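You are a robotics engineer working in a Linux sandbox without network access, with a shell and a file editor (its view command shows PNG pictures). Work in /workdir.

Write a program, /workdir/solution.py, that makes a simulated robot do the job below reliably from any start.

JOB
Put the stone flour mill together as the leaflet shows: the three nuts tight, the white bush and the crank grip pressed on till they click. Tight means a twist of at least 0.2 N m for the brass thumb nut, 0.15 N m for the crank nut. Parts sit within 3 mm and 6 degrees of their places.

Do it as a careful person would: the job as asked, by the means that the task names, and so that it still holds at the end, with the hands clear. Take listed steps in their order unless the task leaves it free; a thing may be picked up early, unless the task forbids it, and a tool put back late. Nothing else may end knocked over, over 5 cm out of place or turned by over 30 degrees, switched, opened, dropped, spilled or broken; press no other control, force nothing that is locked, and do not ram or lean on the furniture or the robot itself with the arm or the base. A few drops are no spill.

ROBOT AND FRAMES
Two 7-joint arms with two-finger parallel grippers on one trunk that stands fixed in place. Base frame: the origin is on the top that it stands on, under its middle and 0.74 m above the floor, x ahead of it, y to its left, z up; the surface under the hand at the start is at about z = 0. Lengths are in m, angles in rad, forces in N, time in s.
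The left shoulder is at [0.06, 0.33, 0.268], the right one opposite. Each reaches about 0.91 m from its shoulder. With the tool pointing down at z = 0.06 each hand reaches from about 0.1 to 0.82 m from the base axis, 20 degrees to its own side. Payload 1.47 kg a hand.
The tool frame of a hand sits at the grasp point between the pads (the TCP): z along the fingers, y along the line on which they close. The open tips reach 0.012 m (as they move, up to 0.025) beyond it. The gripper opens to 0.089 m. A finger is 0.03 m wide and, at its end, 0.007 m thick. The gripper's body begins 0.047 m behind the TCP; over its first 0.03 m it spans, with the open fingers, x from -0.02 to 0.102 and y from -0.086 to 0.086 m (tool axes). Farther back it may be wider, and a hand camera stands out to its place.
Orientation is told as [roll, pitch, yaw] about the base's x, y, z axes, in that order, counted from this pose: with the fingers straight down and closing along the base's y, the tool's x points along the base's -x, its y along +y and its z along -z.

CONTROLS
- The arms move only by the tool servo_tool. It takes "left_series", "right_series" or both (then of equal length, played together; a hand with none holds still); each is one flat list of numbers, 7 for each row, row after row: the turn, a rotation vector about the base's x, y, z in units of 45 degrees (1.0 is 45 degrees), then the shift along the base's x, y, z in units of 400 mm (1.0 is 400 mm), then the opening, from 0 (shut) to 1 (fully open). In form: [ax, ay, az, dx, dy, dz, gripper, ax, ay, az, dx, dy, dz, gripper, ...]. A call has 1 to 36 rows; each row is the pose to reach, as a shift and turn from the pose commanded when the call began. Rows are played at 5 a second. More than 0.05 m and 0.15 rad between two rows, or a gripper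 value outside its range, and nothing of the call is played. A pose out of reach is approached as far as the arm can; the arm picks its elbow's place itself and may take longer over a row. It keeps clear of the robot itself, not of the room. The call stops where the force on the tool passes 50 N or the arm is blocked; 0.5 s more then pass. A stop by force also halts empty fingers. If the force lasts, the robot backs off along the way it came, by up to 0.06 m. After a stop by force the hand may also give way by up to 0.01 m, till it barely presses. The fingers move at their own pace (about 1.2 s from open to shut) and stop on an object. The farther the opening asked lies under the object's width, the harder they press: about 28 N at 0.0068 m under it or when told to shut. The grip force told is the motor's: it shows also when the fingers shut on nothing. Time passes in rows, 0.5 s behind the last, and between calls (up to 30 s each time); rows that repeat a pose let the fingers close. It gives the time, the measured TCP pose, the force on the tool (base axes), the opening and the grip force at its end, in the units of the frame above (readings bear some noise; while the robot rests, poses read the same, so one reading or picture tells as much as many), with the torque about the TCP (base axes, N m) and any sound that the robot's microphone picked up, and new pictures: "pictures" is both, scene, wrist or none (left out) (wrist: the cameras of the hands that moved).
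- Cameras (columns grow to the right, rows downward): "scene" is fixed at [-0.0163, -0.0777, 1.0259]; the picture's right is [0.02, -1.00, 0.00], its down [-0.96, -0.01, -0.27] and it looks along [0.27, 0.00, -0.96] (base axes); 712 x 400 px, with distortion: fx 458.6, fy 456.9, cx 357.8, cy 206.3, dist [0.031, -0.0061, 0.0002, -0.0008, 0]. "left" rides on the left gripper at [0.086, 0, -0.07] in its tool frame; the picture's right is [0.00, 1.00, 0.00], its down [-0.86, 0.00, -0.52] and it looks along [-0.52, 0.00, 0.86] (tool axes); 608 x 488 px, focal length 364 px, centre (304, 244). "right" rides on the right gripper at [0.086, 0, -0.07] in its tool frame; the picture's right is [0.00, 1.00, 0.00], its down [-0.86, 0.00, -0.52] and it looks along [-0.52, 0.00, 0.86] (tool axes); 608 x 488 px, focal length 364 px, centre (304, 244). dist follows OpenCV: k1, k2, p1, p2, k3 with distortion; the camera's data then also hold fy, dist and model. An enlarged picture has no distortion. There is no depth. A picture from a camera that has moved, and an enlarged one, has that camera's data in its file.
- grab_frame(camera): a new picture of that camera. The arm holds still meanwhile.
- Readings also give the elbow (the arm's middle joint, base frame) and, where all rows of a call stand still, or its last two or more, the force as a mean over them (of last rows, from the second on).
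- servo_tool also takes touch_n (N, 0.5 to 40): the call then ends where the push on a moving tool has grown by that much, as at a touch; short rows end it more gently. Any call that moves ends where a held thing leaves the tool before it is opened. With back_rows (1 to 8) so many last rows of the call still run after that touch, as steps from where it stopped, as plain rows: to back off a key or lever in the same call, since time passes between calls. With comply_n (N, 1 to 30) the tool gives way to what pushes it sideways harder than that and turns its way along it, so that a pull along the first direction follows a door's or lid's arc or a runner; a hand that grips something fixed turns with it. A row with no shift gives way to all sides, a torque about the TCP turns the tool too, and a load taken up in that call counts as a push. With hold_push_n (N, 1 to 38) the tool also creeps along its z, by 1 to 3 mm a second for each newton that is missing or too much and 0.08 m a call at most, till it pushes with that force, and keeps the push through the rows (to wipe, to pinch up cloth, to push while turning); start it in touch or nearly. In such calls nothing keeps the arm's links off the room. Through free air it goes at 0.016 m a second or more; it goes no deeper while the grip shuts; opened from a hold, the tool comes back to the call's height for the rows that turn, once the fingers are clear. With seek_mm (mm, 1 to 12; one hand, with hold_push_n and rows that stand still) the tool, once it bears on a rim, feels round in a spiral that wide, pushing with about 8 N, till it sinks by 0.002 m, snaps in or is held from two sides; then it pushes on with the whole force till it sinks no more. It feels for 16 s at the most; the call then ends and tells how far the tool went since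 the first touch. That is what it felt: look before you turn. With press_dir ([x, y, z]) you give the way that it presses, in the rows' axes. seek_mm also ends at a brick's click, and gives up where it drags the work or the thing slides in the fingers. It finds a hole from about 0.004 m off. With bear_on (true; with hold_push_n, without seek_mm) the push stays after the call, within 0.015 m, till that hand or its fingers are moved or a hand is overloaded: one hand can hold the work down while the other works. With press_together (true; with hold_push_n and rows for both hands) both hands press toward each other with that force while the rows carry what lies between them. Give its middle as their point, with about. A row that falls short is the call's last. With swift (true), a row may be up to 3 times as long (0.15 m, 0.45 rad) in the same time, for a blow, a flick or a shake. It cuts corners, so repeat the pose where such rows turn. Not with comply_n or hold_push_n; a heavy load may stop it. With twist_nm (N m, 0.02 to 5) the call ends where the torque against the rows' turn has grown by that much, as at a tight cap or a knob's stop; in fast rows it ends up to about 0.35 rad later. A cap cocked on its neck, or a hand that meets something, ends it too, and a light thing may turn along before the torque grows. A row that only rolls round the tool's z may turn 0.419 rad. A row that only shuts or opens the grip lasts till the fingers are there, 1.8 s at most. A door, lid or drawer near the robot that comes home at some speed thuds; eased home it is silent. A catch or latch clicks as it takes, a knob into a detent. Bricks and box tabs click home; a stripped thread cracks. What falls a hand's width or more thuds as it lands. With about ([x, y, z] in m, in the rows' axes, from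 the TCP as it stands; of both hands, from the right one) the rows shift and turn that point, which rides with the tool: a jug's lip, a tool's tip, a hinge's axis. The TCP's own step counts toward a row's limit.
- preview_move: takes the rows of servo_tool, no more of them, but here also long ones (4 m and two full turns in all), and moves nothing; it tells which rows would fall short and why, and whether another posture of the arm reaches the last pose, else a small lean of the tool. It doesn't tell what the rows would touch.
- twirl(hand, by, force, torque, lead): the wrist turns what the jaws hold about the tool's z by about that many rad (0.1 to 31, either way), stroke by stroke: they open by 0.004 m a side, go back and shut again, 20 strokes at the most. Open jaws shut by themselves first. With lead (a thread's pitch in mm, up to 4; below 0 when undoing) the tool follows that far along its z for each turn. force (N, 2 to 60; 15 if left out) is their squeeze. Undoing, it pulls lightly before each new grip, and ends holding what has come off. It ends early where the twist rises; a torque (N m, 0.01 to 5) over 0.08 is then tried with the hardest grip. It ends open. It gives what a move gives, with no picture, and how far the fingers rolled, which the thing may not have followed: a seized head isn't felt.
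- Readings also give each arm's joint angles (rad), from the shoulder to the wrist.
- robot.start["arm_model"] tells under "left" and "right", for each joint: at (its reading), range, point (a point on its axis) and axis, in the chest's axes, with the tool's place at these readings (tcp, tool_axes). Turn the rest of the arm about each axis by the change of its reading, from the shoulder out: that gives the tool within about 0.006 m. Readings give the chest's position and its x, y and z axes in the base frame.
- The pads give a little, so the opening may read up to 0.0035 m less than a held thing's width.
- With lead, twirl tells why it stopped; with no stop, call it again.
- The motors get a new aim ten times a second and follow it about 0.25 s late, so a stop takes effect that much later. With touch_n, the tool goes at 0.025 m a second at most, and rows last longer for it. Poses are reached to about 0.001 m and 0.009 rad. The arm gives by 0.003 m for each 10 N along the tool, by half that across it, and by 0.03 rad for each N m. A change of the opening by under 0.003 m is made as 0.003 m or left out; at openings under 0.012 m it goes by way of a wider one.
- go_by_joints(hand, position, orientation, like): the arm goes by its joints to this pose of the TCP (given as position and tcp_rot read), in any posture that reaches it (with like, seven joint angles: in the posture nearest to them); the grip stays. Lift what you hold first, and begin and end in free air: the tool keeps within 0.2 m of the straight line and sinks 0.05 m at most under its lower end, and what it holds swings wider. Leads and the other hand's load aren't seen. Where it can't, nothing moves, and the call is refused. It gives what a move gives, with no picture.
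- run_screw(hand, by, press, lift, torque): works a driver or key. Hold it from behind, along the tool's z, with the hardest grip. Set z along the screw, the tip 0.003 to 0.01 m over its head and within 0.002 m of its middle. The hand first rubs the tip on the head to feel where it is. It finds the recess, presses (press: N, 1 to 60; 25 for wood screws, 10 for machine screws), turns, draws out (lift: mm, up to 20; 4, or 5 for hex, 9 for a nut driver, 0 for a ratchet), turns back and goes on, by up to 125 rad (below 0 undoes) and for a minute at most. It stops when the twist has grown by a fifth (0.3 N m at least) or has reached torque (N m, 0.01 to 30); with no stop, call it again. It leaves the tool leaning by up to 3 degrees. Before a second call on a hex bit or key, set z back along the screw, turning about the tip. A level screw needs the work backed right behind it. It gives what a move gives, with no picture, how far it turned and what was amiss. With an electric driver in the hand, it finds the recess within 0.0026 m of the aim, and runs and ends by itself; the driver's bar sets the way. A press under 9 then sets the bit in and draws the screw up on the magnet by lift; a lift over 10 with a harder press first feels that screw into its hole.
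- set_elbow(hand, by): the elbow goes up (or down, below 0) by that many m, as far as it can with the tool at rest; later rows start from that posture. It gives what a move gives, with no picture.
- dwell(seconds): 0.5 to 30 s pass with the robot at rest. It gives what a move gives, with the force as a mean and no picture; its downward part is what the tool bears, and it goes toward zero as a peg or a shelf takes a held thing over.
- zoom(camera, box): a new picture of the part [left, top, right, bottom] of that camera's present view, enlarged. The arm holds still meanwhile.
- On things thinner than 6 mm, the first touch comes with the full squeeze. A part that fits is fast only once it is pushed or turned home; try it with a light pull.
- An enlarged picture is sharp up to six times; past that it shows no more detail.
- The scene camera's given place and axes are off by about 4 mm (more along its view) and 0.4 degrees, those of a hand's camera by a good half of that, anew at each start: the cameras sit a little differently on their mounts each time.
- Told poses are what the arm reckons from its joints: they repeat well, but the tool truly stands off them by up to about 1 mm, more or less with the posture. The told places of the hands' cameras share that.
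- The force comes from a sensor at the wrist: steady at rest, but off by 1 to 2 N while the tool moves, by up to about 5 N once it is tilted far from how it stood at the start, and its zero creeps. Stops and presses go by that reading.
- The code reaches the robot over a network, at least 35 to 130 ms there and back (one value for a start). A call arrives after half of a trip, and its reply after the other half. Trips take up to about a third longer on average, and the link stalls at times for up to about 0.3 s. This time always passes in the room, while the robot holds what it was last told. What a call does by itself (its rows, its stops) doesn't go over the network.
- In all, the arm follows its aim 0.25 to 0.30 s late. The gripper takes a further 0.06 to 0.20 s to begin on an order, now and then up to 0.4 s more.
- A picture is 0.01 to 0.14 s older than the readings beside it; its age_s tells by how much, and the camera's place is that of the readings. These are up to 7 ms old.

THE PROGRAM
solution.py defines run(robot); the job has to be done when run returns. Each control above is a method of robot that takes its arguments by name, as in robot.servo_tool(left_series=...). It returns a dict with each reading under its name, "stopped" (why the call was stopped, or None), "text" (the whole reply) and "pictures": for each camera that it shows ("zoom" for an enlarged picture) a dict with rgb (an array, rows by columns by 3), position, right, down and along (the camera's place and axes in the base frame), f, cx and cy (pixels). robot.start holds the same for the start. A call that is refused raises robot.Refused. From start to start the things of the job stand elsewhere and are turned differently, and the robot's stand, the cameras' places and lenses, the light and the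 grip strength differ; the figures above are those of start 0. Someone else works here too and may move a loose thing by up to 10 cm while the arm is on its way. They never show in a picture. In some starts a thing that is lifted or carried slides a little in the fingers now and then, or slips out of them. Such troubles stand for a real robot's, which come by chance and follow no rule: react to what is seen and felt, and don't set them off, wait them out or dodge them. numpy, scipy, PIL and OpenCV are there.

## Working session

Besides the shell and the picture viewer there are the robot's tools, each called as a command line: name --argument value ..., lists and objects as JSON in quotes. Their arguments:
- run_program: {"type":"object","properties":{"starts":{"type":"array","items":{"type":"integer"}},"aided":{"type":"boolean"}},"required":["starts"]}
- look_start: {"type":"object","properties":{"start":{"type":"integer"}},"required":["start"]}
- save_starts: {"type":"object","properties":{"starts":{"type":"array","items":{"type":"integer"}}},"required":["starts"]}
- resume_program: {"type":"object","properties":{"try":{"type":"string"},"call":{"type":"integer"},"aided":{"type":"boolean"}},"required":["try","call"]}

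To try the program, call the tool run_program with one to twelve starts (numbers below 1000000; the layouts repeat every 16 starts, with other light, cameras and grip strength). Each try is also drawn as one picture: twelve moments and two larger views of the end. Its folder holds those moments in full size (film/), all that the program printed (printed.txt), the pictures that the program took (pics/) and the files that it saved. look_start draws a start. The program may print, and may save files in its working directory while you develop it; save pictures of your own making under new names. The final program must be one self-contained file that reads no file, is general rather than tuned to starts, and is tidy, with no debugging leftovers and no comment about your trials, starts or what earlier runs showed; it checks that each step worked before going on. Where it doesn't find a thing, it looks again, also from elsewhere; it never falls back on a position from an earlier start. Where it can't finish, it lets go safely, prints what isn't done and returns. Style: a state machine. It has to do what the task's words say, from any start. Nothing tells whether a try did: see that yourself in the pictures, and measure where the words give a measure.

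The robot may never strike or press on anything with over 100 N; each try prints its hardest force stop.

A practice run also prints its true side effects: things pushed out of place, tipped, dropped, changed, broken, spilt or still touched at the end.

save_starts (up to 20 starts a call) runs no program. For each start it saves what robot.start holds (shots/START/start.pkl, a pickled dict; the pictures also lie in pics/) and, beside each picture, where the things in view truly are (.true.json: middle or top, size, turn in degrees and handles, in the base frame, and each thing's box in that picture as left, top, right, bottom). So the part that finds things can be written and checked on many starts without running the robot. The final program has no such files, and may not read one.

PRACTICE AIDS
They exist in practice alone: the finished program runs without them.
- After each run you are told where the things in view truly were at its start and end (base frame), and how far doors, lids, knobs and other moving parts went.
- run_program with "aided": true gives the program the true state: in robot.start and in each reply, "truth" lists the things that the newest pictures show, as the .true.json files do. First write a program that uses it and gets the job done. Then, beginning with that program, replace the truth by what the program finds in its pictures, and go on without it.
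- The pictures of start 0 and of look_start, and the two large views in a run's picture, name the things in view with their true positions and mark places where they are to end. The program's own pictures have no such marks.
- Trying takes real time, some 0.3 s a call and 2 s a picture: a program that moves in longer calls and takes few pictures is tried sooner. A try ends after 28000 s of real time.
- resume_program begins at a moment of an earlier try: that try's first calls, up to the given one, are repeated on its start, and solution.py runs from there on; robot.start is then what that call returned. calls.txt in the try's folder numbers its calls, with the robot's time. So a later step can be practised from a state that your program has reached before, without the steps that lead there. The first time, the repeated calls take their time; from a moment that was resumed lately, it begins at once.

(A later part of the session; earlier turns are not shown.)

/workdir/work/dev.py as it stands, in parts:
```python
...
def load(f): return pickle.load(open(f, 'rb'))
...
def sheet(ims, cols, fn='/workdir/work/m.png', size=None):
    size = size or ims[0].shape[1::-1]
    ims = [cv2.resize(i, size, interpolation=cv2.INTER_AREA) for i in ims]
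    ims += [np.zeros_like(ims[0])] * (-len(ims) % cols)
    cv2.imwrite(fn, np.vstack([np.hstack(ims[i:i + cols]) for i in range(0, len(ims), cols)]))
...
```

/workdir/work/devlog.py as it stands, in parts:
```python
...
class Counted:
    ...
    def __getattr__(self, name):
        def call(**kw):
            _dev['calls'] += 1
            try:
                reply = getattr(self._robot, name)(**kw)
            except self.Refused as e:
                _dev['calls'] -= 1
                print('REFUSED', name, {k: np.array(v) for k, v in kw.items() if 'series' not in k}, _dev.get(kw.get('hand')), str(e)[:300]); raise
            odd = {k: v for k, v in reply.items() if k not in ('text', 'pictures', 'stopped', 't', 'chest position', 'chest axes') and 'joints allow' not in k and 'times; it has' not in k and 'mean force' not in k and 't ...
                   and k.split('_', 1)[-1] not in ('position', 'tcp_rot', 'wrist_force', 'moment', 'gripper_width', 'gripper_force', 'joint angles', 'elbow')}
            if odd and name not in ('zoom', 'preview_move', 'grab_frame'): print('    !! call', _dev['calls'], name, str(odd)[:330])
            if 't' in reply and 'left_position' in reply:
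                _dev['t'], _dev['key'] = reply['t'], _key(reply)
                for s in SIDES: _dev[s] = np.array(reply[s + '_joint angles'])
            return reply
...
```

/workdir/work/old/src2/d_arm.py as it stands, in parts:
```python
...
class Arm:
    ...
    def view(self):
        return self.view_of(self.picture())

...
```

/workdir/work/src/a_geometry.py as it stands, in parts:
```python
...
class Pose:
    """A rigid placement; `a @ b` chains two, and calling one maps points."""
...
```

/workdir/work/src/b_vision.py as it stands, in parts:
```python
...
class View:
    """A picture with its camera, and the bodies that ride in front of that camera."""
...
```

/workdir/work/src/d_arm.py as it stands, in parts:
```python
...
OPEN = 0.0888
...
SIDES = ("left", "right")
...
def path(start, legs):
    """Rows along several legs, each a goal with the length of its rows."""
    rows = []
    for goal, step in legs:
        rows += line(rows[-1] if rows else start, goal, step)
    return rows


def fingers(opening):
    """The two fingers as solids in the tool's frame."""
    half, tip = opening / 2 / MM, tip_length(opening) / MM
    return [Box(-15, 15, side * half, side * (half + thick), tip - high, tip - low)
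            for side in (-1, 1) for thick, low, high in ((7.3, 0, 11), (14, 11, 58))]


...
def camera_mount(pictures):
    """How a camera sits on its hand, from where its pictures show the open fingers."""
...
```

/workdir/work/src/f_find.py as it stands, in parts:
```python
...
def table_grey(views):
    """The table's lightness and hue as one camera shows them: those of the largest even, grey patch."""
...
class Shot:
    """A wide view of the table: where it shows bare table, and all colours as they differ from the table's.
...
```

run_program --starts '[16,17,18,19,20,21,22,23]'

```text
start 16: the program ran to its end; ended at 54 s after 37 calls; force stops 0; side effects: none; picture: runs/026_start16/film.png
truly, at the start (base frame, m): mill base middle [0.313, 0.021, 0.06], turned 7.0 degrees; flour drawer middle [0.187, -0.286, 0.017], turned -141.0 degrees; cork pad middle [0.133, 0.039, 0.004], turned 16.0 degrees; bed stone middle [0.173, 0.271, 0.008], turned -176.0 degrees; stone spring middle [0.182, 0.167, 0.008], turned 134.0 degrees; runner stone middle [0.103, 0.164, 0.01], turned -118.0 degrees; stone casing middle [0.588, 0.067, 0.026], turned -161.0 degrees; mill pillar middle [0.32, -0.136, 0.027], turned 153.0 degrees; mill pillar middle [0.317, -0.077, 0.027], turned 51.0 degrees; mill bridge middle [0.481, 0.043, 0.004], turned 79.0 degrees; grain hopper middle [0.375, -0.322, 0.028], turned -171.0 degrees; hopper lid middle [0.319, -0.222, 0.007], turned 124.0 degrees; drive shaft middle [0.377, 0.125, 0.062], turned -120.0 degrees; mill crank middle [0.413, -0.182, 0.013], turned -87.0 degrees; crank washer middle [0.453, 0.235, 0.003], turned -80.0 degrees; brass thumb nut middle [0.075, -0.087, 0.009], turned 62.0 degrees
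truly, at the end (base frame, m): mill base middle [0.313, 0.021, 0.06], turned 7.0 degrees; flour drawer middle [0.187, -0.286, 0.017], turned -141.0 degrees; cork pad middle [0.133, 0.039, 0.004], turned 16.0 degrees; bed stone middle [0.173, 0.271, 0.008], turned -176.0 degrees; stone spring middle [0.182, 0.167, 0.008], turned 134.0 degrees; runner stone middle [0.103, 0.164, 0.01], turned -118.0 degrees; stone casing middle [0.588, 0.067, 0.026], turned -161.0 degrees; mill pillar middle [0.32, -0.136, 0.027], turned 153.0 degrees; mill pillar middle [0.317, -0.077, 0.027], turned 51.0 degrees; mill bridge middle [0.481, 0.043, 0.004], turned 79.0 degrees; grain hopper middle [0.375, -0.322, 0.028], turned -171.0 degrees; hopper lid middle [0.319, -0.222, 0.007], turned 124.0 degrees; drive shaft middle [0.377, 0.125, 0.062], turned -120.0 degrees; mill crank middle [0.413, -0.182, 0.013], turned -87.0 degrees; crank washer middle [0.453, 0.235, 0.003], turned -80.0 degrees; brass thumb nut middle [0.075, -0.087, 0.009], turned 62.0 degrees
37 54.1

start 17: the program ran to its end; ended at 55 s after 37 calls; force stops 0; side effects: none; picture: runs/026_start17/film.png
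truly, at the start (base frame, m): mill base middle [0.359, 0.025, 0.06], turned -86.0 degrees; flour drawer middle [0.121, -0.011, 0.017], turned 88.0 degrees; cork pad middle [0.183, 0.135, 0.004], turned 169.0 degrees; bed stone middle [0.049, 0.16, 0.008], turned -69.0 degrees; stone spring middle [0.426, 0.338, 0.008], turned -161.0 degrees; runner stone middle [0.579, 0.121, 0.01], turned 179.0 degrees; stone casing middle [0.308, 0.233, 0.026], turned -158.0 degrees; mill pillar middle [0.279, -0.079, 0.027], turned 80.0 degrees; mill pillar middle [0.494, -0.041, 0.027], turned -86.0 degrees; mill bridge middle [0.264, 0.35, 0.004], turned -2.0 degrees; grain hopper middle [0.479, 0.156, 0.028], turned 150.0 degrees; hopper lid middle [0.425, -0.242, 0.007], turned -95.0 degrees; drive shaft middle [0.453, 0.065, 0.062], turned -77.0 degrees; mill crank middle [0.303, -0.166, 0.013], turned 43.0 degrees; crank washer middle [0.442, 0.423, 0.003], turned -1.0 degrees; brass thumb nut middle [0.262, 0.044, 0.009], turned 31.0 degrees
truly, at the end (base frame, m): mill base middle [0.359, 0.025, 0.06], turned -86.0 degrees; flour drawer middle [0.121, -0.011, 0.017], turned 88.0 degrees; cork pad middle [0.183, 0.135, 0.004], turned 169.0 degrees; bed stone middle [0.049, 0.16, 0.008], turned -69.0 degrees; stone spring middle [0.426, 0.338, 0.008], turned -161.0 degrees; runner stone middle [0.579, 0.121, 0.01], turned 179.0 degrees; stone casing middle [0.308, 0.233, 0.026], turned -158.0 degrees; mill pillar middle [0.279, -0.079, 0.027], turned 80.0 degrees; mill pillar middle [0.494, -0.041, 0.027], turned -86.0 degrees; mill bridge middle [0.264, 0.35, 0.004], turned -2.0 degrees; grain hopper middle [0.479, 0.156, 0.028], turned 150.0 degrees; hopper lid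 middle [0.425, -0.242, 0.007], turned -95.0 degrees; drive shaft middle [0.453, 0.065, 0.062], turned -77.0 degrees; mill crank middle [0.303, -0.166, 0.013], turned 43.0 degrees; crank washer middle [0.442, 0.423, 0.003], turned -1.0 degrees; brass thumb nut middle [0.262, 0.044, 0.009], turned 31.0 degrees
37 55.0

start 18: the program ran to its end; ended at 59 s after 38 calls; force stops 0; side effects: none; picture: runs/026_start18/film.png
truly, at the start (base frame, m): mill base middle [0.324, 0.064, 0.06], turned -20.0 degrees; flour drawer middle [0.327, -0.062, 0.017], turned -87.0 degrees; cork pad middle [0.333, 0.209, 0.004], turned -18.0 degrees; bed stone middle [0.446, 0.229, 0.008], turned -96.0 degrees; stone spring middle [0.155, 0.134, 0.008], turned -23.0 degrees; runner stone middle [0.45, -0.051, 0.01], turned -81.0 degrees; stone casing middle [0.198, 0.26, 0.026], turned 26.0 degrees; mill pillar middle [0.134, -0.251, 0.027], turned -5.0 degrees; mill pillar middle [0.144, -0.204, 0.027], turned -9.0 degrees; mill bridge middle [0.48, 0.355, 0.004], turned -73.0 degrees; grain hopper middle [0.12, 0.001, 0.028], turned 83.0 degrees; hopper lid middle [0.374, -0.192, 0.007], turned -28.0 degrees; drive shaft middle [0.471, 0.11, 0.062], turned -66.0 degrees; mill crank middle [0.411, -0.287, 0.013], turned 156.0 degrees; crank washer middle [0.203, 0.432, 0.003], turned 87.0 degrees; brass thumb nut middle [0.508, -0.298, 0.009], turned 2.0 degrees
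truly, at the end (base frame, m): mill base middle [0.324, 0.064, 0.06], turned -20.0 degrees; flour drawer middle [0.327, -0.062, 0.017], turned -87.0 degrees; cork pad middle [0.333, 0.209, 0.004], turned -18.0 degrees; bed stone middle [0.446, 0.229, 0.008], turned -96.0 degrees; stone spring middle [0.155, 0.134, 0.008], turned -23.0 degrees; runner stone middle [0.45, -0.051, 0.01], turned -81.0 degrees; stone casing middle [0.198, 0.26, 0.026], turned 26.0 degrees; mill pillar middle [0.134, -0.251, 0.027], turned -5.0 degrees; mill pillar middle [0.144, -0.204, 0.027], turned -9.0 degrees; mill bridge middle [0.48, 0.355, 0.004], turned -73.0 degrees; grain hopper middle [0.12, 0.001, 0.028], turned 83.0 degrees; hopper lid middle [0.374, -0.192, 0.007], turned -28.0 degrees; drive shaft middle [0.471, 0.11, 0.062], turned -66.0 degrees; mill crank middle [0.411, -0.287, 0.013], turned 156.0 degrees; crank washer middle [0.203, 0.432, 0.003], turned 87.0 degrees; brass thumb nut middle [0.508, -0.298, 0.009], turned 2.0 degrees
38 59.0

start 19: the program ran to its end; ended at 59 s after 38 calls; force stops 0; side effects: none; picture: runs/026_start19/film.png
truly, at the start (base frame, m): mill base middle [0.353, -0.084, 0.06], turned 114.0 degrees; flour drawer middle [0.298, -0.255, 0.017], turned 88.0 degrees; bed stone middle [0.163, 0.0, 0.008], turned 26.0 degrees; stone spring middle [0.426, 0.22, 0.008], turned 138.0 degrees; runner stone middle [0.493, 0.283, 0.01], turned -140.0 degrees; stone casing middle [0.416, 0.081, 0.026], turned -83.0 degrees; mill pillar middle [0.429, -0.282, 0.027], turned 139.0 degrees; mill pillar middle [0.387, -0.283, 0.027], turned 53.0 degrees; mill bridge middle [0.546, 0.113, 0.004], turned 44.0 degrees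; grain hopper middle [0.115, -0.082, 0.028], turned -1.0 degrees; hopper lid middle [0.188, -0.405, 0.007], turned 26.0 degrees; drive shaft middle [0.477, -0.044, 0.062], turned -64.0 degrees; mill crank middle [0.429, -0.221, 0.013], turned 151.0 degrees; crank washer middle [0.204, 0.141, 0.003], turned -126.0 degrees; brass thumb nut middle [0.214, -0.157, 0.009], turned 72.0 degrees; brass thumb nut middle [0.193, -0.084, 0.009], turned -1.0 degrees
truly, at the end (base frame, m): mill base middle [0.353, -0.084, 0.06], turned 114.0 degrees; flour drawer middle [0.298, -0.255, 0.017], turned 88.0 degrees; cork pad middle [0.156, 0.273, 0.004], turned 73.0 degrees; bed stone middle [0.163, 0.0, 0.008], turned 26.0 degrees; stone spring middle [0.426, 0.22, 0.008], turned 138.0 degrees; runner stone middle [0.493, 0.283, 0.01], turned -140.0 degrees; stone casing middle [0.416, 0.081, 0.026], turned -83.0 degrees; mill pillar middle [0.429, -0.282, 0.027], turned 139.0 degrees; mill pillar middle [0.387, -0.283, 0.027], turned 53.0 degrees; mill bridge middle [0.546, 0.113, 0.004], turned 44.0 degrees; grain hopper middle [0.115, -0.082, 0.028], turned -1.0 degrees; hopper lid middle [0.188, -0.405, 0.007], turned 26.0 degrees; drive shaft middle [0.477, -0.044, 0.062], turned -64.0 degrees; mill crank middle [0.429, -0.221, 0.013], turned 151.0 degrees; crank washer middle [0.204, 0.141, 0.003], turned -126.0 degrees; brass thumb nut middle [0.214, -0.157, 0.009], turned 72.0 degrees
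38 58.5

start 20: the program ran to its end; ended at 60 s after 38 calls; force stops 0; side effects: none; picture: runs/026_start20/film.png
truly, at the start (base frame, m): mill base middle [0.351, 0.034, 0.06], turned -91.0 degrees; flour drawer middle [0.21, -0.175, 0.017], turned -88.0 degrees; cork pad middle [0.244, -0.087, 0.004], turned 160.0 degrees; bed stone middle [0.204, 0.232, 0.008], turned 166.0 degrees; stone spring middle [0.367, 0.357, 0.008], turned 139.0 degrees; runner stone middle [0.301, 0.318, 0.01], turned -53.0 degrees; stone casing middle [0.303, 0.214, 0.026], turned -118.0 degrees; mill pillar middle [0.209, -0.34, 0.027], turned 119.0 degrees; mill pillar middle [0.3, -0.258, 0.027], turned -79.0 degrees; mill bridge middle [0.413, 0.24, 0.004], turned -67.0 degrees; grain hopper middle [0.133, -0.025, 0.028], turned 25.0 degrees; hopper lid middle [0.385, -0.365, 0.007], turned -179.0 degrees; drive shaft middle [0.489, 0.081, 0.062], turned -56.0 degrees; mill crank middle [0.4, -0.173, 0.013], turned 34.0 degrees; crank washer middle [0.272, 0.06, 0.003], turned 35.0 degrees; brass thumb nut middle [0.166, -0.254, 0.009], turned 156.0 degrees
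truly, at the end (base frame, m): mill base middle [0.351, 0.034, 0.06], turned -91.0 degrees; flour drawer middle [0.21, -0.175, 0.017], turned -88.0 degrees; cork pad middle [0.244, -0.087, 0.004], turned 160.0 degrees; bed stone middle [0.204, 0.232, 0.008], turned 166.0 degrees; stone spring middle [0.367, 0.357, 0.008], turned 139.0 degrees; runner stone middle [0.301, 0.318, 0.01], turned -53.0 degrees; stone casing middle [0.303, 0.214, 0.026], turned -118.0 degrees; mill pillar middle [0.209, -0.34, 0.027], turned 119.0 degrees; mill pillar middle [0.3, -0.258, 0.027], turned -79.0 degrees; mill bridge middle [0.413, 0.24, 0.004], turned -67.0 degrees; grain hopper middle [0.133, -0.025, 0.028], turned 25.0 degrees; hopper lid middle [0.385, -0.365, 0.007], turned -179.0 degrees; drive shaft middle [0.489, 0.081, 0.062], turned -56.0 degrees; mill crank middle [0.4, -0.173, 0.013], turned 34.0 degrees; crank washer middle [0.272, 0.06, 0.003], turned 35.0 degrees; brass thumb nut middle [0.166, -0.254, 0.009], turned 156.0 degrees
38 59.8

start 21: the program ran to its end; ended at 58 s after 38 calls; force stops 0; side effects: none; picture: runs/026_start21/film.png
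truly, at the start (base frame, m): mill base middle [0.221, 0.074, 0.06], turned -171.0 degrees; flour drawer middle [0.287, -0.107, 0.017], turned 2.0 degrees; cork pad middle [0.424, -0.141, 0.004], turned 174.0 degrees; bed stone middle [0.354, 0.379, 0.008], turned 152.0 degrees; stone spring middle [0.071, 0.22, 0.008], turned 124.0 degrees; runner stone middle [0.195, 0.328, 0.01], turned -25.0 degrees; stone casing middle [0.52, 0.075, 0.026], turned -96.0 degrees; mill pillar middle [0.359, -0.095, 0.027], turned 112.0 degrees; mill bridge middle [0.425, 0.103, 0.004], turned 100.0 degrees; grain hopper middle [0.3, -0.335, 0.028], turned 52.0 degrees; hopper lid middle [0.124, -0.219, 0.007], turned -172.0 degrees; drive shaft middle [0.416, -0.008, 0.062], turned -87.0 degrees; mill crank middle [0.341, -0.217, 0.013], turned -9.0 degrees; crank washer middle [0.325, 0.278, 0.003], turned 33.0 degrees; brass thumb nut middle [0.192, -0.225, 0.009], turned 18.0 degrees; brass thumb nut middle [0.316, -0.412, 0.009], turned -12.0 degrees
truly, at the end (base frame, m): mill base middle [0.221, 0.074, 0.06], turned -171.0 degrees; flour drawer middle [0.287, -0.107, 0.017], turned 2.0 degrees; cork pad middle [0.424, -0.141, 0.004], turned 174.0 degrees; bed stone middle [0.354, 0.379, 0.008], turned 152.0 degrees; stone spring middle [0.071, 0.22, 0.008], turned 124.0 degrees; runner stone middle [0.195, 0.328, 0.01], turned -25.0 degrees; stone casing middle [0.52, 0.075, 0.026], turned -96.0 degrees; mill pillar middle [0.359, -0.095, 0.027], turned 112.0 degrees; mill pillar middle [0.107, 0.006, 0.027], turned -91.0 degrees; mill bridge middle [0.425, 0.103, 0.004], turned 100.0 degrees; grain hopper middle [0.3, -0.335, 0.028], turned 52.0 degrees; hopper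 lid middle [0.124, -0.219, 0.007], turned -172.0 degrees; drive shaft middle [0.416, -0.008, 0.062], turned -87.0 degrees; mill crank middle [0.341, -0.217, 0.013], turned -9.0 degrees; crank washer middle [0.325, 0.278, 0.003], turned 33.0 degrees; brass thumb nut middle [0.192, -0.225, 0.009], turned 18.0 degrees
38 58.3

start 22: the program ran to its end; ended at 59 s after 37 calls; force stops 0; side effects: none; picture: runs/026_start22/film.png
truly, at the start (base frame, m): mill base middle [0.58, -0.131, 0.06], turned 9.0 degrees; flour drawer middle [0.273, -0.432, 0.017], turned -20.0 degrees; cork pad middle [0.386, 0.087, 0.004], turned 108.0 degrees; bed stone middle [0.297, 0.131, 0.008], turned 11.0 degrees; stone spring middle [0.538, 0.025, 0.008], turned -172.0 degrees; runner stone middle [0.161, -0.041, 0.01], turned -32.0 degrees; stone casing middle [0.299, -0.161, 0.026], turned -31.0 degrees; mill pillar middle [0.234, -0.653, 0.027], turned 158.0 degrees; mill pillar middle [0.236, -0.567, 0.027], turned 80.0 degrees; mill bridge middle [0.203, -0.225, 0.004], turned 82.0 degrees; grain hopper middle [0.419, -0.565, 0.028], turned -5.0 degrees; hopper lid middle [0.073, -0.534, 0.007], turned 65.0 degrees; drive shaft middle [0.473, -0.232, 0.062], turned -78.0 degrees; mill crank middle [0.477, -0.429, 0.013], turned -98.0 degrees; crank washer middle [0.511, 0.129, 0.003], turned 140.0 degrees; brass thumb nut middle [0.156, -0.43, 0.009], turned 168.0 degrees
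truly, at the end (base frame, m): mill base middle [0.58, -0.131, 0.06], turned 9.0 degrees; flour drawer middle [0.273, -0.432, 0.017], turned -20.0 degrees; cork pad middle [0.386, 0.087, 0.004], turned 108.0 degrees; bed stone middle [0.297, 0.131, 0.008], turned 11.0 degrees; stone spring middle [0.538, 0.025, 0.008], turned -172.0 degrees; runner stone middle [0.161, -0.041, 0.01], turned -32.0 degrees; stone casing middle [0.299, -0.161, 0.026], turned -31.0 degrees; mill pillar middle [0.234, -0.653, 0.027], turned 158.0 degrees; mill pillar middle [0.236, -0.567, 0.027], turned 80.0 degrees; mill bridge middle [0.203, -0.225, 0.004], turned 82.0 degrees; grain hopper middle [0.419, -0.565, 0.028], turned -5.0 degrees; hopper lid middle [0.073, -0.534, 0.007], turned 65.0 degrees; drive shaft middle [0.473, -0.232, 0.062], turned -78.0 degrees; mill crank middle [0.477, -0.429, 0.013], turned -98.0 degrees; crank washer middle [0.511, 0.129, 0.003], turned 140.0 degrees; brass thumb nut middle [0.156, -0.43, 0.009], turned 168.0 degrees
37 59.1

start 23: the program ran to its end; ended at 57 s after 38 calls; force stops 0; side effects: none; picture: runs/026_start23/film.png
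truly, at the start (base frame, m): mill base middle [0.351, -0.073, 0.06], turned -97.0 degrees; flour drawer middle [0.08, -0.141, 0.017], turned -177.0 degrees; cork pad middle [0.121, -0.006, 0.004], turned 172.0 degrees; stone spring middle [0.338, 0.211, 0.008], turned 166.0 degrees; runner stone middle [0.345, 0.139, 0.01], turned -106.0 degrees; stone casing middle [0.227, -0.048, 0.026], turned -55.0 degrees; mill pillar middle [0.476, -0.137, 0.027], turned -95.0 degrees; mill pillar middle [0.388, -0.272, 0.027], turned -179.0 degrees; mill bridge middle [0.422, 0.273, 0.004], turned -88.0 degrees; grain hopper middle [0.445, -0.399, 0.028], turned 116.0 degrees; hopper lid middle [0.293, -0.433, 0.007], turned -123.0 degrees; drive shaft middle [0.449, -0.066, 0.062], turned -82.0 degrees; mill crank middle [0.497, 0.026, 0.013], turned 102.0 degrees; crank washer middle [0.558, 0.068, 0.003], turned -152.0 degrees; brass thumb nut middle [0.348, -0.271, 0.009], turned 173.0 degrees; brass thumb nut middle [0.201, -0.312, 0.009], turned 119.0 degrees
truly, at the end (base frame, m): mill base middle [0.351, -0.073, 0.06], turned -97.0 degrees; flour drawer middle [0.08, -0.141, 0.017], turned -177.0 degrees; cork pad middle [0.121, -0.006, 0.004], turned 172.0 degrees; bed stone middle [0.202, 0.277, 0.008], turned 52.0 degrees; stone spring middle [0.338, 0.211, 0.008], turned 166.0 degrees; runner stone middle [0.345, 0.139, 0.01], turned -106.0 degrees; stone casing middle [0.227, -0.048, 0.026], turned -55.0 degrees; mill pillar middle [0.476, -0.137, 0.027], turned -95.0 degrees; mill pillar middle [0.388, -0.272, 0.027], turned -179.0 degrees; mill bridge middle [0.422, 0.273, 0.004], turned -88.0 degrees; grain hopper middle [0.445, -0.399, 0.028],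 turned 116.0 degrees; hopper lid middle [0.293, -0.433, 0.007], turned -123.0 degrees; drive shaft middle [0.449, -0.066, 0.062], turned -82.0 degrees; mill crank middle [0.497, 0.026, 0.013], turned 102.0 degrees; crank washer middle [0.558, 0.068, 0.003], turned -152.0 degrees; brass thumb nut middle [0.348, -0.271, 0.009], turned 173.0 degrees
38 57.2
```

run_program --starts '[24,25,26,27,28,29,30,31]'

```text
start 24: the program ran to its end; ended at 61 s after 39 calls; force stops 0; side effects: none; picture: runs/027_start24/film.png
truly, at the start (base frame, m): mill base middle [0.366, 0.172, 0.06], turned -89.0 degrees; flour drawer middle [0.145, -0.161, 0.017], turned -114.0 degrees; cork pad middle [0.249, 0.068, 0.004], turned -82.0 degrees; bed stone middle [0.143, 0.237, 0.008], turned -118.0 degrees; stone spring middle [0.2, 0.217, 0.008], turned 132.0 degrees; runner stone middle [0.258, 0.166, 0.01], turned 95.0 degrees; stone casing middle [0.171, 0.457, 0.026], turned -124.0 degrees; mill pillar middle [0.413, 0.031, 0.027], turned 16.0 degrees; mill pillar middle [0.47, -0.032, 0.027], turned 89.0 degrees; mill bridge middle [0.328, 0.408, 0.004], turned 160.0 degrees; grain hopper middle [0.117, -0.002, 0.028], turned 116.0 degrees; hopper lid middle [0.482, 0.131, 0.007], turned 83.0 degrees; drive shaft middle [0.5, 0.225, 0.062], turned -105.0 degrees; mill crank middle [0.298, -0.056, 0.013], turned 161.0 degrees; crank washer middle [0.441, 0.462, 0.003], turned -50.0 degrees; brass thumb nut middle [0.335, 0.004, 0.009], turned 142.0 degrees
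truly, at the end (base frame, m): mill base middle [0.366, 0.172, 0.06], turned -89.0 degrees; flour drawer middle [0.145, -0.161, 0.017], turned -114.0 degrees; cork pad middle [0.249, 0.068, 0.004], turned -82.0 degrees; bed stone middle [0.143, 0.237, 0.008], turned -118.0 degrees; stone spring middle [0.2, 0.217, 0.008], turned 132.0 degrees; runner stone middle [0.258, 0.166, 0.01], turned 95.0 degrees; mill pillar middle [0.413, 0.031, 0.027], turned 16.0 degrees; mill pillar middle [0.47, -0.032, 0.027], turned 89.0 degrees; mill bridge middle [0.328, 0.408, 0.004], turned 160.0 degrees; grain hopper middle [0.117, -0.002, 0.028], turned 116.0 degrees; hopper lid middle [0.482, 0.131, 0.007], turned 83.0 degrees; drive shaft middle [0.5, 0.225, 0.062], turned -105.0 degrees; mill crank middle [0.298, -0.056, 0.013], turned 161.0 degrees; crank washer middle [0.441, 0.462, 0.003], turned -50.0 degrees; brass thumb nut middle [0.335, 0.004, 0.009], turned 142.0 degrees; brass thumb nut middle [0.432, -0.186, 0.009], turned -122.0 degrees
39 61.1

start 25: the program ran to its end; ended at 56 s after 38 calls; force stops 0; side effects: none; picture: runs/027_start25/film.png
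truly, at the start (base frame, m): mill base middle [0.284, 0.123, 0.06], turned -85.0 degrees; cork pad middle [0.271, -0.038, 0.004], turned -85.0 degrees; bed stone middle [0.373, 0.294, 0.008], turned -40.0 degrees; runner stone middle [0.483, 0.313, 0.01], turned -174.0 degrees; stone casing middle [0.247, 0.359, 0.026], turned 128.0 degrees; mill pillar middle [0.518, -0.094, 0.027], turned 150.0 degrees; mill pillar middle [0.089, 0.087, 0.027], turned 124.0 degrees; mill bridge middle [0.612, 0.293, 0.004], turned 146.0 degrees; grain hopper middle [0.388, 0.153, 0.028], turned -163.0 degrees; hopper lid middle [0.47, 0.033, 0.007], turned 12.0 degrees; drive shaft middle [0.499, 0.138, 0.062], turned -56.0 degrees; mill crank middle [0.453, -0.069, 0.013], turned 107.0 degrees; brass thumb nut middle [0.34, -0.153, 0.009], turned 130.0 degrees; brass thumb nut middle [0.49, -0.21, 0.009], turned 77.0 degrees; shaft bush middle [0.368, -0.1, 0.008], turned 41.0 degrees; crank nut middle [0.495, 0.21, 0.009], turned 162.0 degrees
truly, at the end (base frame, m): mill base middle [0.284, 0.123, 0.06], turned -85.0 degrees; flour drawer middle [0.15, -0.087, 0.017], turned 150.0 degrees; cork pad middle [0.271, -0.038, 0.004], turned -85.0 degrees; bed stone middle [0.373, 0.294, 0.008], turned -40.0 degrees; stone spring middle [0.194, 0.134, 0.008], turned 142.0 degrees; runner stone middle [0.483, 0.313, 0.01], turned -174.0 degrees; stone casing middle [0.247, 0.359, 0.026], turned 128.0 degrees; mill pillar middle [0.518, -0.094, 0.027], turned 150.0 degrees; mill pillar middle [0.089, 0.087, 0.027], turned 124.0 degrees; mill bridge middle [0.612, 0.293, 0.004], turned 146.0 degrees; grain hopper middle [0.388, 0.153, 0.028], turned -163.0 degrees; hopper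 lid middle [0.47, 0.033, 0.007], turned 12.0 degrees; drive shaft middle [0.499, 0.138, 0.062], turned -56.0 degrees; mill crank middle [0.453, -0.069, 0.013], turned 107.0 degrees; crank washer middle [0.133, 0.175, 0.003], turned -59.0 degrees; brass thumb nut middle [0.34, -0.153, 0.009], turned 130.0 degrees
38 55.5

start 26: the program ran to its end; ended at 57 s after 37 calls; force stops 0; side effects: none; picture: runs/027_start26/film.png
truly, at the start (base frame, m): mill base middle [0.339, 0.04, 0.06], turned 153.0 degrees; flour drawer middle [0.273, -0.085, 0.017], turned -90.0 degrees; cork pad middle [0.482, 0.234, 0.004], turned 94.0 degrees; bed stone middle [0.215, 0.185, 0.008], turned 15.0 degrees; stone spring middle [0.215, 0.013, 0.008], turned 168.0 degrees; runner stone middle [0.455, -0.097, 0.01], turned -6.0 degrees; stone casing middle [0.211, 0.306, 0.026], turned -99.0 degrees; mill pillar middle [0.289, 0.179, 0.027], turned 103.0 degrees; mill pillar middle [0.292, -0.172, 0.027], turned 179.0 degrees; mill bridge middle [0.656, 0.267, 0.004], turned 117.0 degrees; grain hopper middle [0.164, -0.124, 0.028], turned -10.0 degrees; hopper lid middle [0.388, -0.22, 0.007], turned 40.0 degrees; drive shaft middle [0.498, 0.099, 0.062], turned -83.0 degrees; mill crank middle [0.411, -0.322, 0.013], turned 45.0 degrees; crank washer middle [0.37, 0.311, 0.003], turned 136.0 degrees; brass thumb nut middle [0.462, -0.156, 0.009], turned -28.0 degrees
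truly, at the end (base frame, m): mill base middle [0.339, 0.04, 0.06], turned 153.0 degrees; flour drawer middle [0.273, -0.085, 0.017], turned -90.0 degrees; cork pad middle [0.482, 0.234, 0.004], turned 94.0 degrees; bed stone middle [0.215, 0.185, 0.008], turned 15.0 degrees; stone spring middle [0.215, 0.013, 0.008], turned 168.0 degrees; runner stone middle [0.455, -0.097, 0.01], turned -6.0 degrees; stone casing middle [0.211, 0.306, 0.026], turned -99.0 degrees; mill pillar middle [0.289, 0.179, 0.027], turned 103.0 degrees; mill pillar middle [0.292, -0.172, 0.027], turned 179.0 degrees; mill bridge middle [0.656, 0.267, 0.004], turned 117.0 degrees; grain hopper middle [0.164, -0.124, 0.028], turned -10.0 degrees; hopper lid middle [0.388, -0.22, 0.007], turned 40.0 degrees; drive shaft middle [0.498, 0.099, 0.062], turned -83.0 degrees; mill crank middle [0.411, -0.322, 0.013], turned 45.0 degrees; crank washer middle [0.37, 0.311, 0.003], turned 136.0 degrees; brass thumb nut middle [0.462, -0.156, 0.009], turned -28.0 degrees
    !! call 1 go_by_joints {'head pan, tilt': [-0.073, 1.054]}
    !! call 2 servo_tool {'head pan, tilt': [-0.073, 1.054]}
    !! call 3 go_by_joints {'head pan, tilt': [-0.073, 1.054]}
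    !! call 5 go_by_joints {'head pan, tilt': [-0.073, 1.054]}
    !! call 7 go_by_joints {'head pan, tilt': [-0.073, 1.054]}
    !! call 9 go_by_joints {'head pan, tilt': [-0.073, 1.054]}
    !! call 11 go_by_joints {'head pan, tilt': [-0.073, 1.054]}
    !! call 13 go_by_joints {'head pan, tilt': [-0.073, 1.054]}
    !! call 15 go_by_joints {'head pan, tilt': [-0.073, 1.054]}
    !! call 17 go_by_joints {'head pan, tilt': [-0.073, 1.054]}
    !! call 19 go_by_joints {'head pan, tilt': [-0.073, 1.054]}
    !! call 20 go_by_joints {'head pan, tilt': [-0.073, 1.054]}
    !! call 21 servo_tool {'head pan, tilt': [-0.073, 1.054]}
    !! call 22 go_by_joints {'head pan, tilt': [-0.073, 1.054]}
    !! call 24 go_by_joints {'head pan, tilt': [-0.073, 1.054]}
    !! call 26 go_by_joints {'head pan, tilt': [-0.073, 1.054]}
    !! call 28 go_by_joints {'head pan, tilt': [-0.073, 1.054]}
    !! call 30 go_by_joints {'head pan, tilt': [-0.073, 1.054]}
    !! call 32 go_by_joints {'head pan, tilt': [-0.073, 1.054]}
    !! call 34 go_by_joints {'head pan, tilt': [-0.073, 1.054]}
    !! call 36 go_by_joints {'head pan, tilt': [-0.073, 1.054]}
37 56.7

start 27: the program ran to its end; ended at 58 s after 38 calls; force stops 0; side effects: none; picture: runs/027_start27/film.png
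truly, at the start (base frame, m): mill base middle [0.084, -0.158, 0.06], turned -153.0 degrees; flour drawer middle [0.242, -0.098, 0.017], turned -81.0 degrees; cork pad middle [0.382, -0.035, 0.004], turned -75.0 degrees; bed stone middle [0.615, 0.354, 0.008], turned 162.0 degrees; stone spring middle [0.315, 0.414, 0.008], turned 125.0 degrees; runner stone middle [0.165, 0.257, 0.01], turned -152.0 degrees; stone casing middle [0.296, 0.195, 0.026], turned 91.0 degrees; mill pillar middle [0.473, -0.046, 0.027], turned 66.0 degrees; mill pillar middle [0.217, -0.294, 0.027], turned 147.0 degrees; mill bridge middle [0.467, 0.262, 0.004], turned -86.0 degrees; grain hopper middle [0.259, 0.106, 0.028], turned 78.0 degrees; hopper lid middle [0.304, -0.231, 0.007], turned -179.0 degrees; drive shaft middle [0.471, 0.017, 0.062], turned -123.0 degrees; mill crank middle [0.462, -0.135, 0.013], turned -45.0 degrees; crank washer middle [0.451, 0.108, 0.003], turned 37.0 degrees; brass thumb nut middle [0.387, -0.262, 0.009], turned -69.0 degrees
truly, at the end (base frame, m): mill base middle [0.084, -0.158, 0.06], turned -153.0 degrees; flour drawer middle [0.242, -0.098, 0.017], turned -81.0 degrees; cork pad middle [0.382, -0.035, 0.004], turned -75.0 degrees; bed stone middle [0.615, 0.354, 0.008], turned 162.0 degrees; stone spring middle [0.315, 0.414, 0.008], turned 125.0 degrees; runner stone middle [0.165, 0.257, 0.01], turned -152.0 degrees; stone casing middle [0.296, 0.195, 0.026], turned 91.0 degrees; mill pillar middle [0.473, -0.046, 0.027], turned 66.0 degrees; mill pillar middle [0.217, -0.294, 0.027], turned 147.0 degrees; mill bridge middle [0.467, 0.262, 0.004], turned -86.0 degrees; grain hopper middle [0.259, 0.106, 0.028], turned 78.0 degrees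; hopper lid middle [0.304, -0.231, 0.007], turned -179.0 degrees; drive shaft middle [0.471, 0.017, 0.062], turned -123.0 degrees; mill crank middle [0.462, -0.135, 0.013], turned -45.0 degrees; crank washer middle [0.451, 0.108, 0.003], turned 37.0 degrees; brass thumb nut middle [0.184, -0.014, 0.009], turned -47.0 degrees
38 57.7

start 28: the program ran to its end; ended at 57 s after 38 calls; force stops 0; side effects: none; picture: runs/027_start28/film.png
truly, at the start (base frame, m): mill base middle [0.324, -0.069, 0.06], turned -97.0 degrees; flour drawer middle [0.291, -0.469, 0.017], turned 58.0 degrees; cork pad middle [0.179, 0.013, 0.004], turned 72.0 degrees; bed stone middle [0.359, 0.292, 0.008], turned -123.0 degrees; stone spring middle [0.508, 0.127, 0.008], turned 38.0 degrees; runner stone middle [0.67, 0.087, 0.01], turned -133.0 degrees; stone casing middle [0.498, 0.304, 0.026], turned -87.0 degrees; mill pillar middle [0.159, -0.144, 0.027], turned -12.0 degrees; mill pillar middle [0.245, -0.195, 0.027], turned -156.0 degrees; mill bridge middle [0.551, 0.034, 0.004], turned 97.0 degrees; grain hopper middle [0.456, -0.123, 0.028], turned 179.0 degrees; hopper lid middle [0.433, -0.417, 0.007], turned 157.0 degrees; drive shaft middle [0.469, -0.012, 0.062], turned -83.0 degrees; mill crank middle [0.414, -0.254, 0.013], turned -78.0 degrees; crank washer middle [0.307, 0.107, 0.003], turned -93.0 degrees; brass thumb nut middle [0.227, -0.144, 0.009], turned -129.0 degrees
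truly, at the end (base frame, m): mill base middle [0.324, -0.069, 0.06], turned -97.0 degrees; flour drawer middle [0.291, -0.469, 0.017], turned 58.0 degrees; cork pad middle [0.179, 0.013, 0.004], turned 72.0 degrees; bed stone middle [0.359, 0.292, 0.008], turned -123.0 degrees; stone spring middle [0.508, 0.127, 0.008], turned 38.0 degrees; runner stone middle [0.67, 0.087, 0.01], turned -133.0 degrees; stone casing middle [0.498, 0.304, 0.026], turned -87.0 degrees; mill pillar middle [0.159, -0.144, 0.027], turned -12.0 degrees; mill pillar middle [0.245, -0.195, 0.027], turned -156.0 degrees; mill bridge middle [0.551, 0.034, 0.004], turned 97.0 degrees; grain hopper middle [0.456, -0.123, 0.028], turned 179.0 degrees; hopper lid middle [0.433, -0.417, 0.007], turned 157.0 degrees; drive shaft middle [0.469, -0.012, 0.062], turned -83.0 degrees; mill crank middle [0.414, -0.254, 0.013], turned -78.0 degrees; crank washer middle [0.307, 0.107, 0.003], turned -93.0 degrees; brass thumb nut middle [0.14, -0.095, 0.009], turned 145.0 degrees
38 57.1

start 29: the program ran to its end; ended at 61 s after 40 calls; force stops 0; side effects: none; picture: runs/027_start29/film.png
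truly, at the start (base frame, m): mill base middle [0.297, 0.095, 0.06], turned -88.0 degrees; flour drawer middle [0.097, -0.114, 0.017], turned -5.0 degrees; bed stone middle [0.27, 0.33, 0.008], turned -149.0 degrees; stone spring middle [0.268, 0.2, 0.008], turned 53.0 degrees; runner stone middle [0.262, 0.434, 0.01], turned -168.0 degrees; stone casing middle [0.36, 0.241, 0.026], turned -47.0 degrees; mill pillar middle [0.131, -0.012, 0.027], turned -167.0 degrees; mill pillar middle [0.33, -0.136, 0.027], turned -87.0 degrees; mill bridge middle [0.524, 0.182, 0.004], turned -109.0 degrees; grain hopper middle [0.325, -0.05, 0.028], turned 31.0 degrees; hopper lid middle [0.192, 0.081, 0.007], turned -37.0 degrees; drive shaft middle [0.422, 0.153, 0.062], turned -81.0 degrees; mill crank middle [0.359, -0.23, 0.013], turned 104.0 degrees; crank washer middle [0.477, 0.291, 0.003], turned -90.0 degrees; brass thumb nut middle [0.413, -0.064, 0.009], turned 98.0 degrees; brass thumb nut middle [0.116, 0.044, 0.009], turned 18.0 degrees
truly, at the end (base frame, m): mill base middle [0.297, 0.095, 0.06], turned -88.0 degrees; flour drawer middle [0.097, -0.114, 0.017], turned -5.0 degrees; cork pad middle [0.143, 0.248, 0.004], turned -101.0 degrees; bed stone middle [0.27, 0.33, 0.008], turned -149.0 degrees; stone spring middle [0.268, 0.2, 0.008], turned 53.0 degrees; runner stone middle [0.262, 0.434, 0.01], turned -168.0 degrees; stone casing middle [0.36, 0.241, 0.026], turned -47.0 degrees; mill pillar middle [0.131, -0.012, 0.027], turned -167.0 degrees; mill pillar middle [0.33, -0.136, 0.027], turned -87.0 degrees; mill bridge middle [0.524, 0.182, 0.004], turned -109.0 degrees; grain hopper middle [0.325, -0.05, 0.028], turned 31.0 degrees; hopper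 lid middle [0.192, 0.081, 0.007], turned -37.0 degrees; drive shaft middle [0.422, 0.153, 0.062], turned -81.0 degrees; mill crank middle [0.359, -0.23, 0.013], turned 104.0 degrees; brass thumb nut middle [0.413, -0.064, 0.009], turned 98.0 degrees; brass thumb nut middle [0.116, 0.044, 0.009], turned 18.0 degrees
40 61.0

start 30: the program ran to its end; ended at 59 s after 37 calls; force stops 0; side effects: none; picture: runs/027_start30/film.png
truly, at the start (base frame, m): mill base middle [0.35, -0.088, 0.06], turned -96.0 degrees; flour drawer middle [0.406, -0.312, 0.017], turned 83.0 degrees; cork pad middle [0.312, 0.153, 0.004], turned -38.0 degrees; stone spring middle [0.416, 0.108, 0.008], turned 147.0 degrees; runner stone middle [0.348, 0.262, 0.01], turned -165.0 degrees; stone casing middle [0.46, 0.299, 0.026], turned -32.0 degrees; mill pillar middle [0.17, -0.031, 0.027], turned 77.0 degrees; mill pillar middle [0.369, -0.229, 0.027], turned 133.0 degrees; mill bridge middle [0.575, 0.064, 0.004], turned -159.0 degrees; grain hopper middle [0.209, -0.106, 0.028], turned 28.0 degrees; hopper lid middle [0.337, -0.462, 0.007], turned 39.0 degrees; drive shaft middle [0.457, -0.01, 0.062], turned -106.0 degrees; mill crank middle [0.156, -0.398, 0.013], turned -105.0 degrees; crank washer middle [0.377, 0.088, 0.003], turned 59.0 degrees; brass thumb nut middle [0.092, -0.205, 0.009], turned 58.0 degrees; brass thumb nut middle [0.302, -0.374, 0.009], turned 86.0 degrees
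truly, at the end (base frame, m): mill base middle [0.35, -0.088, 0.06], turned -96.0 degrees; flour drawer middle [0.406, -0.312, 0.017], turned 83.0 degrees; cork pad middle [0.312, 0.153, 0.004], turned -38.0 degrees; bed stone middle [0.067, 0.086, 0.008], turned 146.0 degrees; stone spring middle [0.416, 0.108, 0.008], turned 147.0 degrees; runner stone middle [0.348, 0.262, 0.01], turned -165.0 degrees; stone casing middle [0.46, 0.299, 0.026], turned -32.0 degrees; mill pillar middle [0.17, -0.031, 0.027], turned 77.0 degrees; mill pillar middle [0.369, -0.229, 0.027], turned 133.0 degrees; mill bridge middle [0.575, 0.064, 0.004], turned -159.0 degrees; grain hopper middle [0.209, -0.106, 0.028], turned 28.0 degrees; hopper lid middle [0.337, -0.462, 0.007], turned 39.0 degrees; drive shaft middle [0.457, -0.01, 0.062], turned -106.0 degrees; mill crank middle [0.156, -0.398, 0.013], turned -105.0 degrees; crank washer middle [0.377, 0.088, 0.003], turned 59.0 degrees; brass thumb nut middle [0.092, -0.205, 0.009], turned 58.0 degrees
37 58.4

start 31: the program ran to its end; ended at 59 s after 37 calls; force stops 0; side effects: none; picture: runs/027_start31/film.png
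truly, at the start (base frame, m): mill base middle [0.197, -0.001, 0.06], turned 178.0 degrees; flour drawer middle [0.4, -0.277, 0.017], turned -79.0 degrees; cork pad middle [0.415, 0.288, 0.004], turned 142.0 degrees; bed stone middle [0.325, 0.262, 0.008], turned -49.0 degrees; runner stone middle [0.33, 0.389, 0.01], turned -117.0 degrees; stone casing middle [0.212, 0.135, 0.026], turned 19.0 degrees; mill pillar middle [0.268, -0.095, 0.027], turned -137.0 degrees; mill pillar middle [0.295, -0.327, 0.027], turned -63.0 degrees; mill bridge middle [0.607, 0.215, 0.004], turned 8.0 degrees; grain hopper middle [0.338, -0.133, 0.028], turned 119.0 degrees; hopper lid middle [0.098, -0.163, 0.007], turned 139.0 degrees; drive shaft middle [0.404, -0.045, 0.062], turned -84.0 degrees; mill crank middle [0.423, 0.093, 0.013], turned 139.0 degrees; crank washer middle [0.294, 0.099, 0.003], turned -86.0 degrees; brass thumb nut middle [0.479, -0.101, 0.009], turned -168.0 degrees; brass thumb nut middle [0.321, -0.001, 0.009], turned -56.0 degrees
truly, at the end (base frame, m): mill base middle [0.197, -0.001, 0.06], turned 178.0 degrees; flour drawer middle [0.4, -0.277, 0.017], turned -79.0 degrees; cork pad middle [0.415, 0.288, 0.004], turned 142.0 degrees; bed stone middle [0.325, 0.262, 0.008], turned -49.0 degrees; stone spring middle [0.215, 0.281, 0.008], turned 70.0 degrees; runner stone middle [0.33, 0.389, 0.01], turned -117.0 degrees; stone casing middle [0.212, 0.135, 0.026], turned 19.0 degrees; mill pillar middle [0.268, -0.095, 0.027], turned -137.0 degrees; mill pillar middle [0.295, -0.327, 0.027], turned -63.0 degrees; mill bridge middle [0.607, 0.215, 0.004], turned 8.0 degrees; grain hopper middle [0.338, -0.133, 0.028], turned 119.0 degrees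; hopper lid middle [0.098, -0.163, 0.007], turned 139.0 degrees; drive shaft middle [0.404, -0.045, 0.062], turned -84.0 degrees; mill crank middle [0.423, 0.093, 0.013], turned 139.0 degrees; crank washer middle [0.294, 0.099, 0.003], turned -86.0 degrees; brass thumb nut middle [0.479, -0.101, 0.009], turned -168.0 degrees
37 59.1
```

```bash
cd /workdir/runs; ls -d 02[67]*; cat 02[67]*/printed.txt | grep -v '^3[0-9] ' | head
```

```text
026_start16
026_start17
026_start18
026_start19
026_start20
026_start21
026_start22
026_start23
027_start24
027_start25
027_start26
027_start27
027_start28
027_start29
027_start30
027_start31
    !! call 1 go_by_joints {'head pan, tilt': [-0.073, 1.054]}
    !! call 2 servo_tool {'head pan, tilt': [-0.073, 1.054]}
    !! call 3 go_by_joints {'head pan, tilt': [-0.073, 1.054]}
    !! call 5 go_by_joints {'head pan, tilt': [-0.073, 1.054]}
    !! call 7 go_by_joints {'head pan, tilt': [-0.073, 1.054]}
    !! call 9 go_by_joints {'head pan, tilt': [-0.073, 1.054]}
    !! call 11 go_by_joints {'head pan, tilt': [-0.073, 1.054]}
    !! call 13 go_by_joints {'head pan, tilt': [-0.073, 1.054]}
    !! call 15 go_by_joints {'head pan, tilt': [-0.073, 1.054]}
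    !! call 17 go_by_joints {'head pan, tilt': [-0.073, 1.054]}
```

```bash
cd /workdir/work; sed -i "s/'stopped', 't', 'chest position'/'stopped', 't', 'head pan, tilt', 'chest position'/" devlog.py; cat >> sv.py <<'EOF'

def new_survey(s):
    """Shots of the second survey, per arm."""
    d = load(glob.glob(f'/workdir/runs/02[67]_start{s + 16}')[0] + '/survey.pkl')
    fn = f'/workdir/work/cache/mounts{s + 16}.pkl'
    if not os.path.exists(fn):
        m = {side: camera_mount([p for p, _, _ in d[side]]) for side in SIDES}
        pickle.dump({k: (v.p, v.R) for k, v in m.items()}, open(fn, 'wb'))
    m = {k: Pose(*v) for k, v in load(fn).items()}
    out = []
    for side in SIDES:
        vs = [View(p, Pose(*t) @ m[side], [(fingers(OPEN), Pose(*t))]) for p, t, _ in d[side]]
        grey = table_grey(vs)
        out.append([Shot(v, grey, l) for v, (_, _, l) in zip(vs, d[side])])
    return out
EOF
cat > t6.py <<'EOF'
from sv import *
import sys
shots = sum(new_survey(int(sys.argv[1])), [])
ims = []
for sh in shots:
    im = sh.view.rgb[:, :, ::-1].copy(); im[sh.bare > 0, 1] = im[sh.bare > 0, 1] * 0.75; ims.append(im)
sheet(ims, 4, size=(456, 366))
EOF
python3 t6.py 9
```

```text
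(no output)
```

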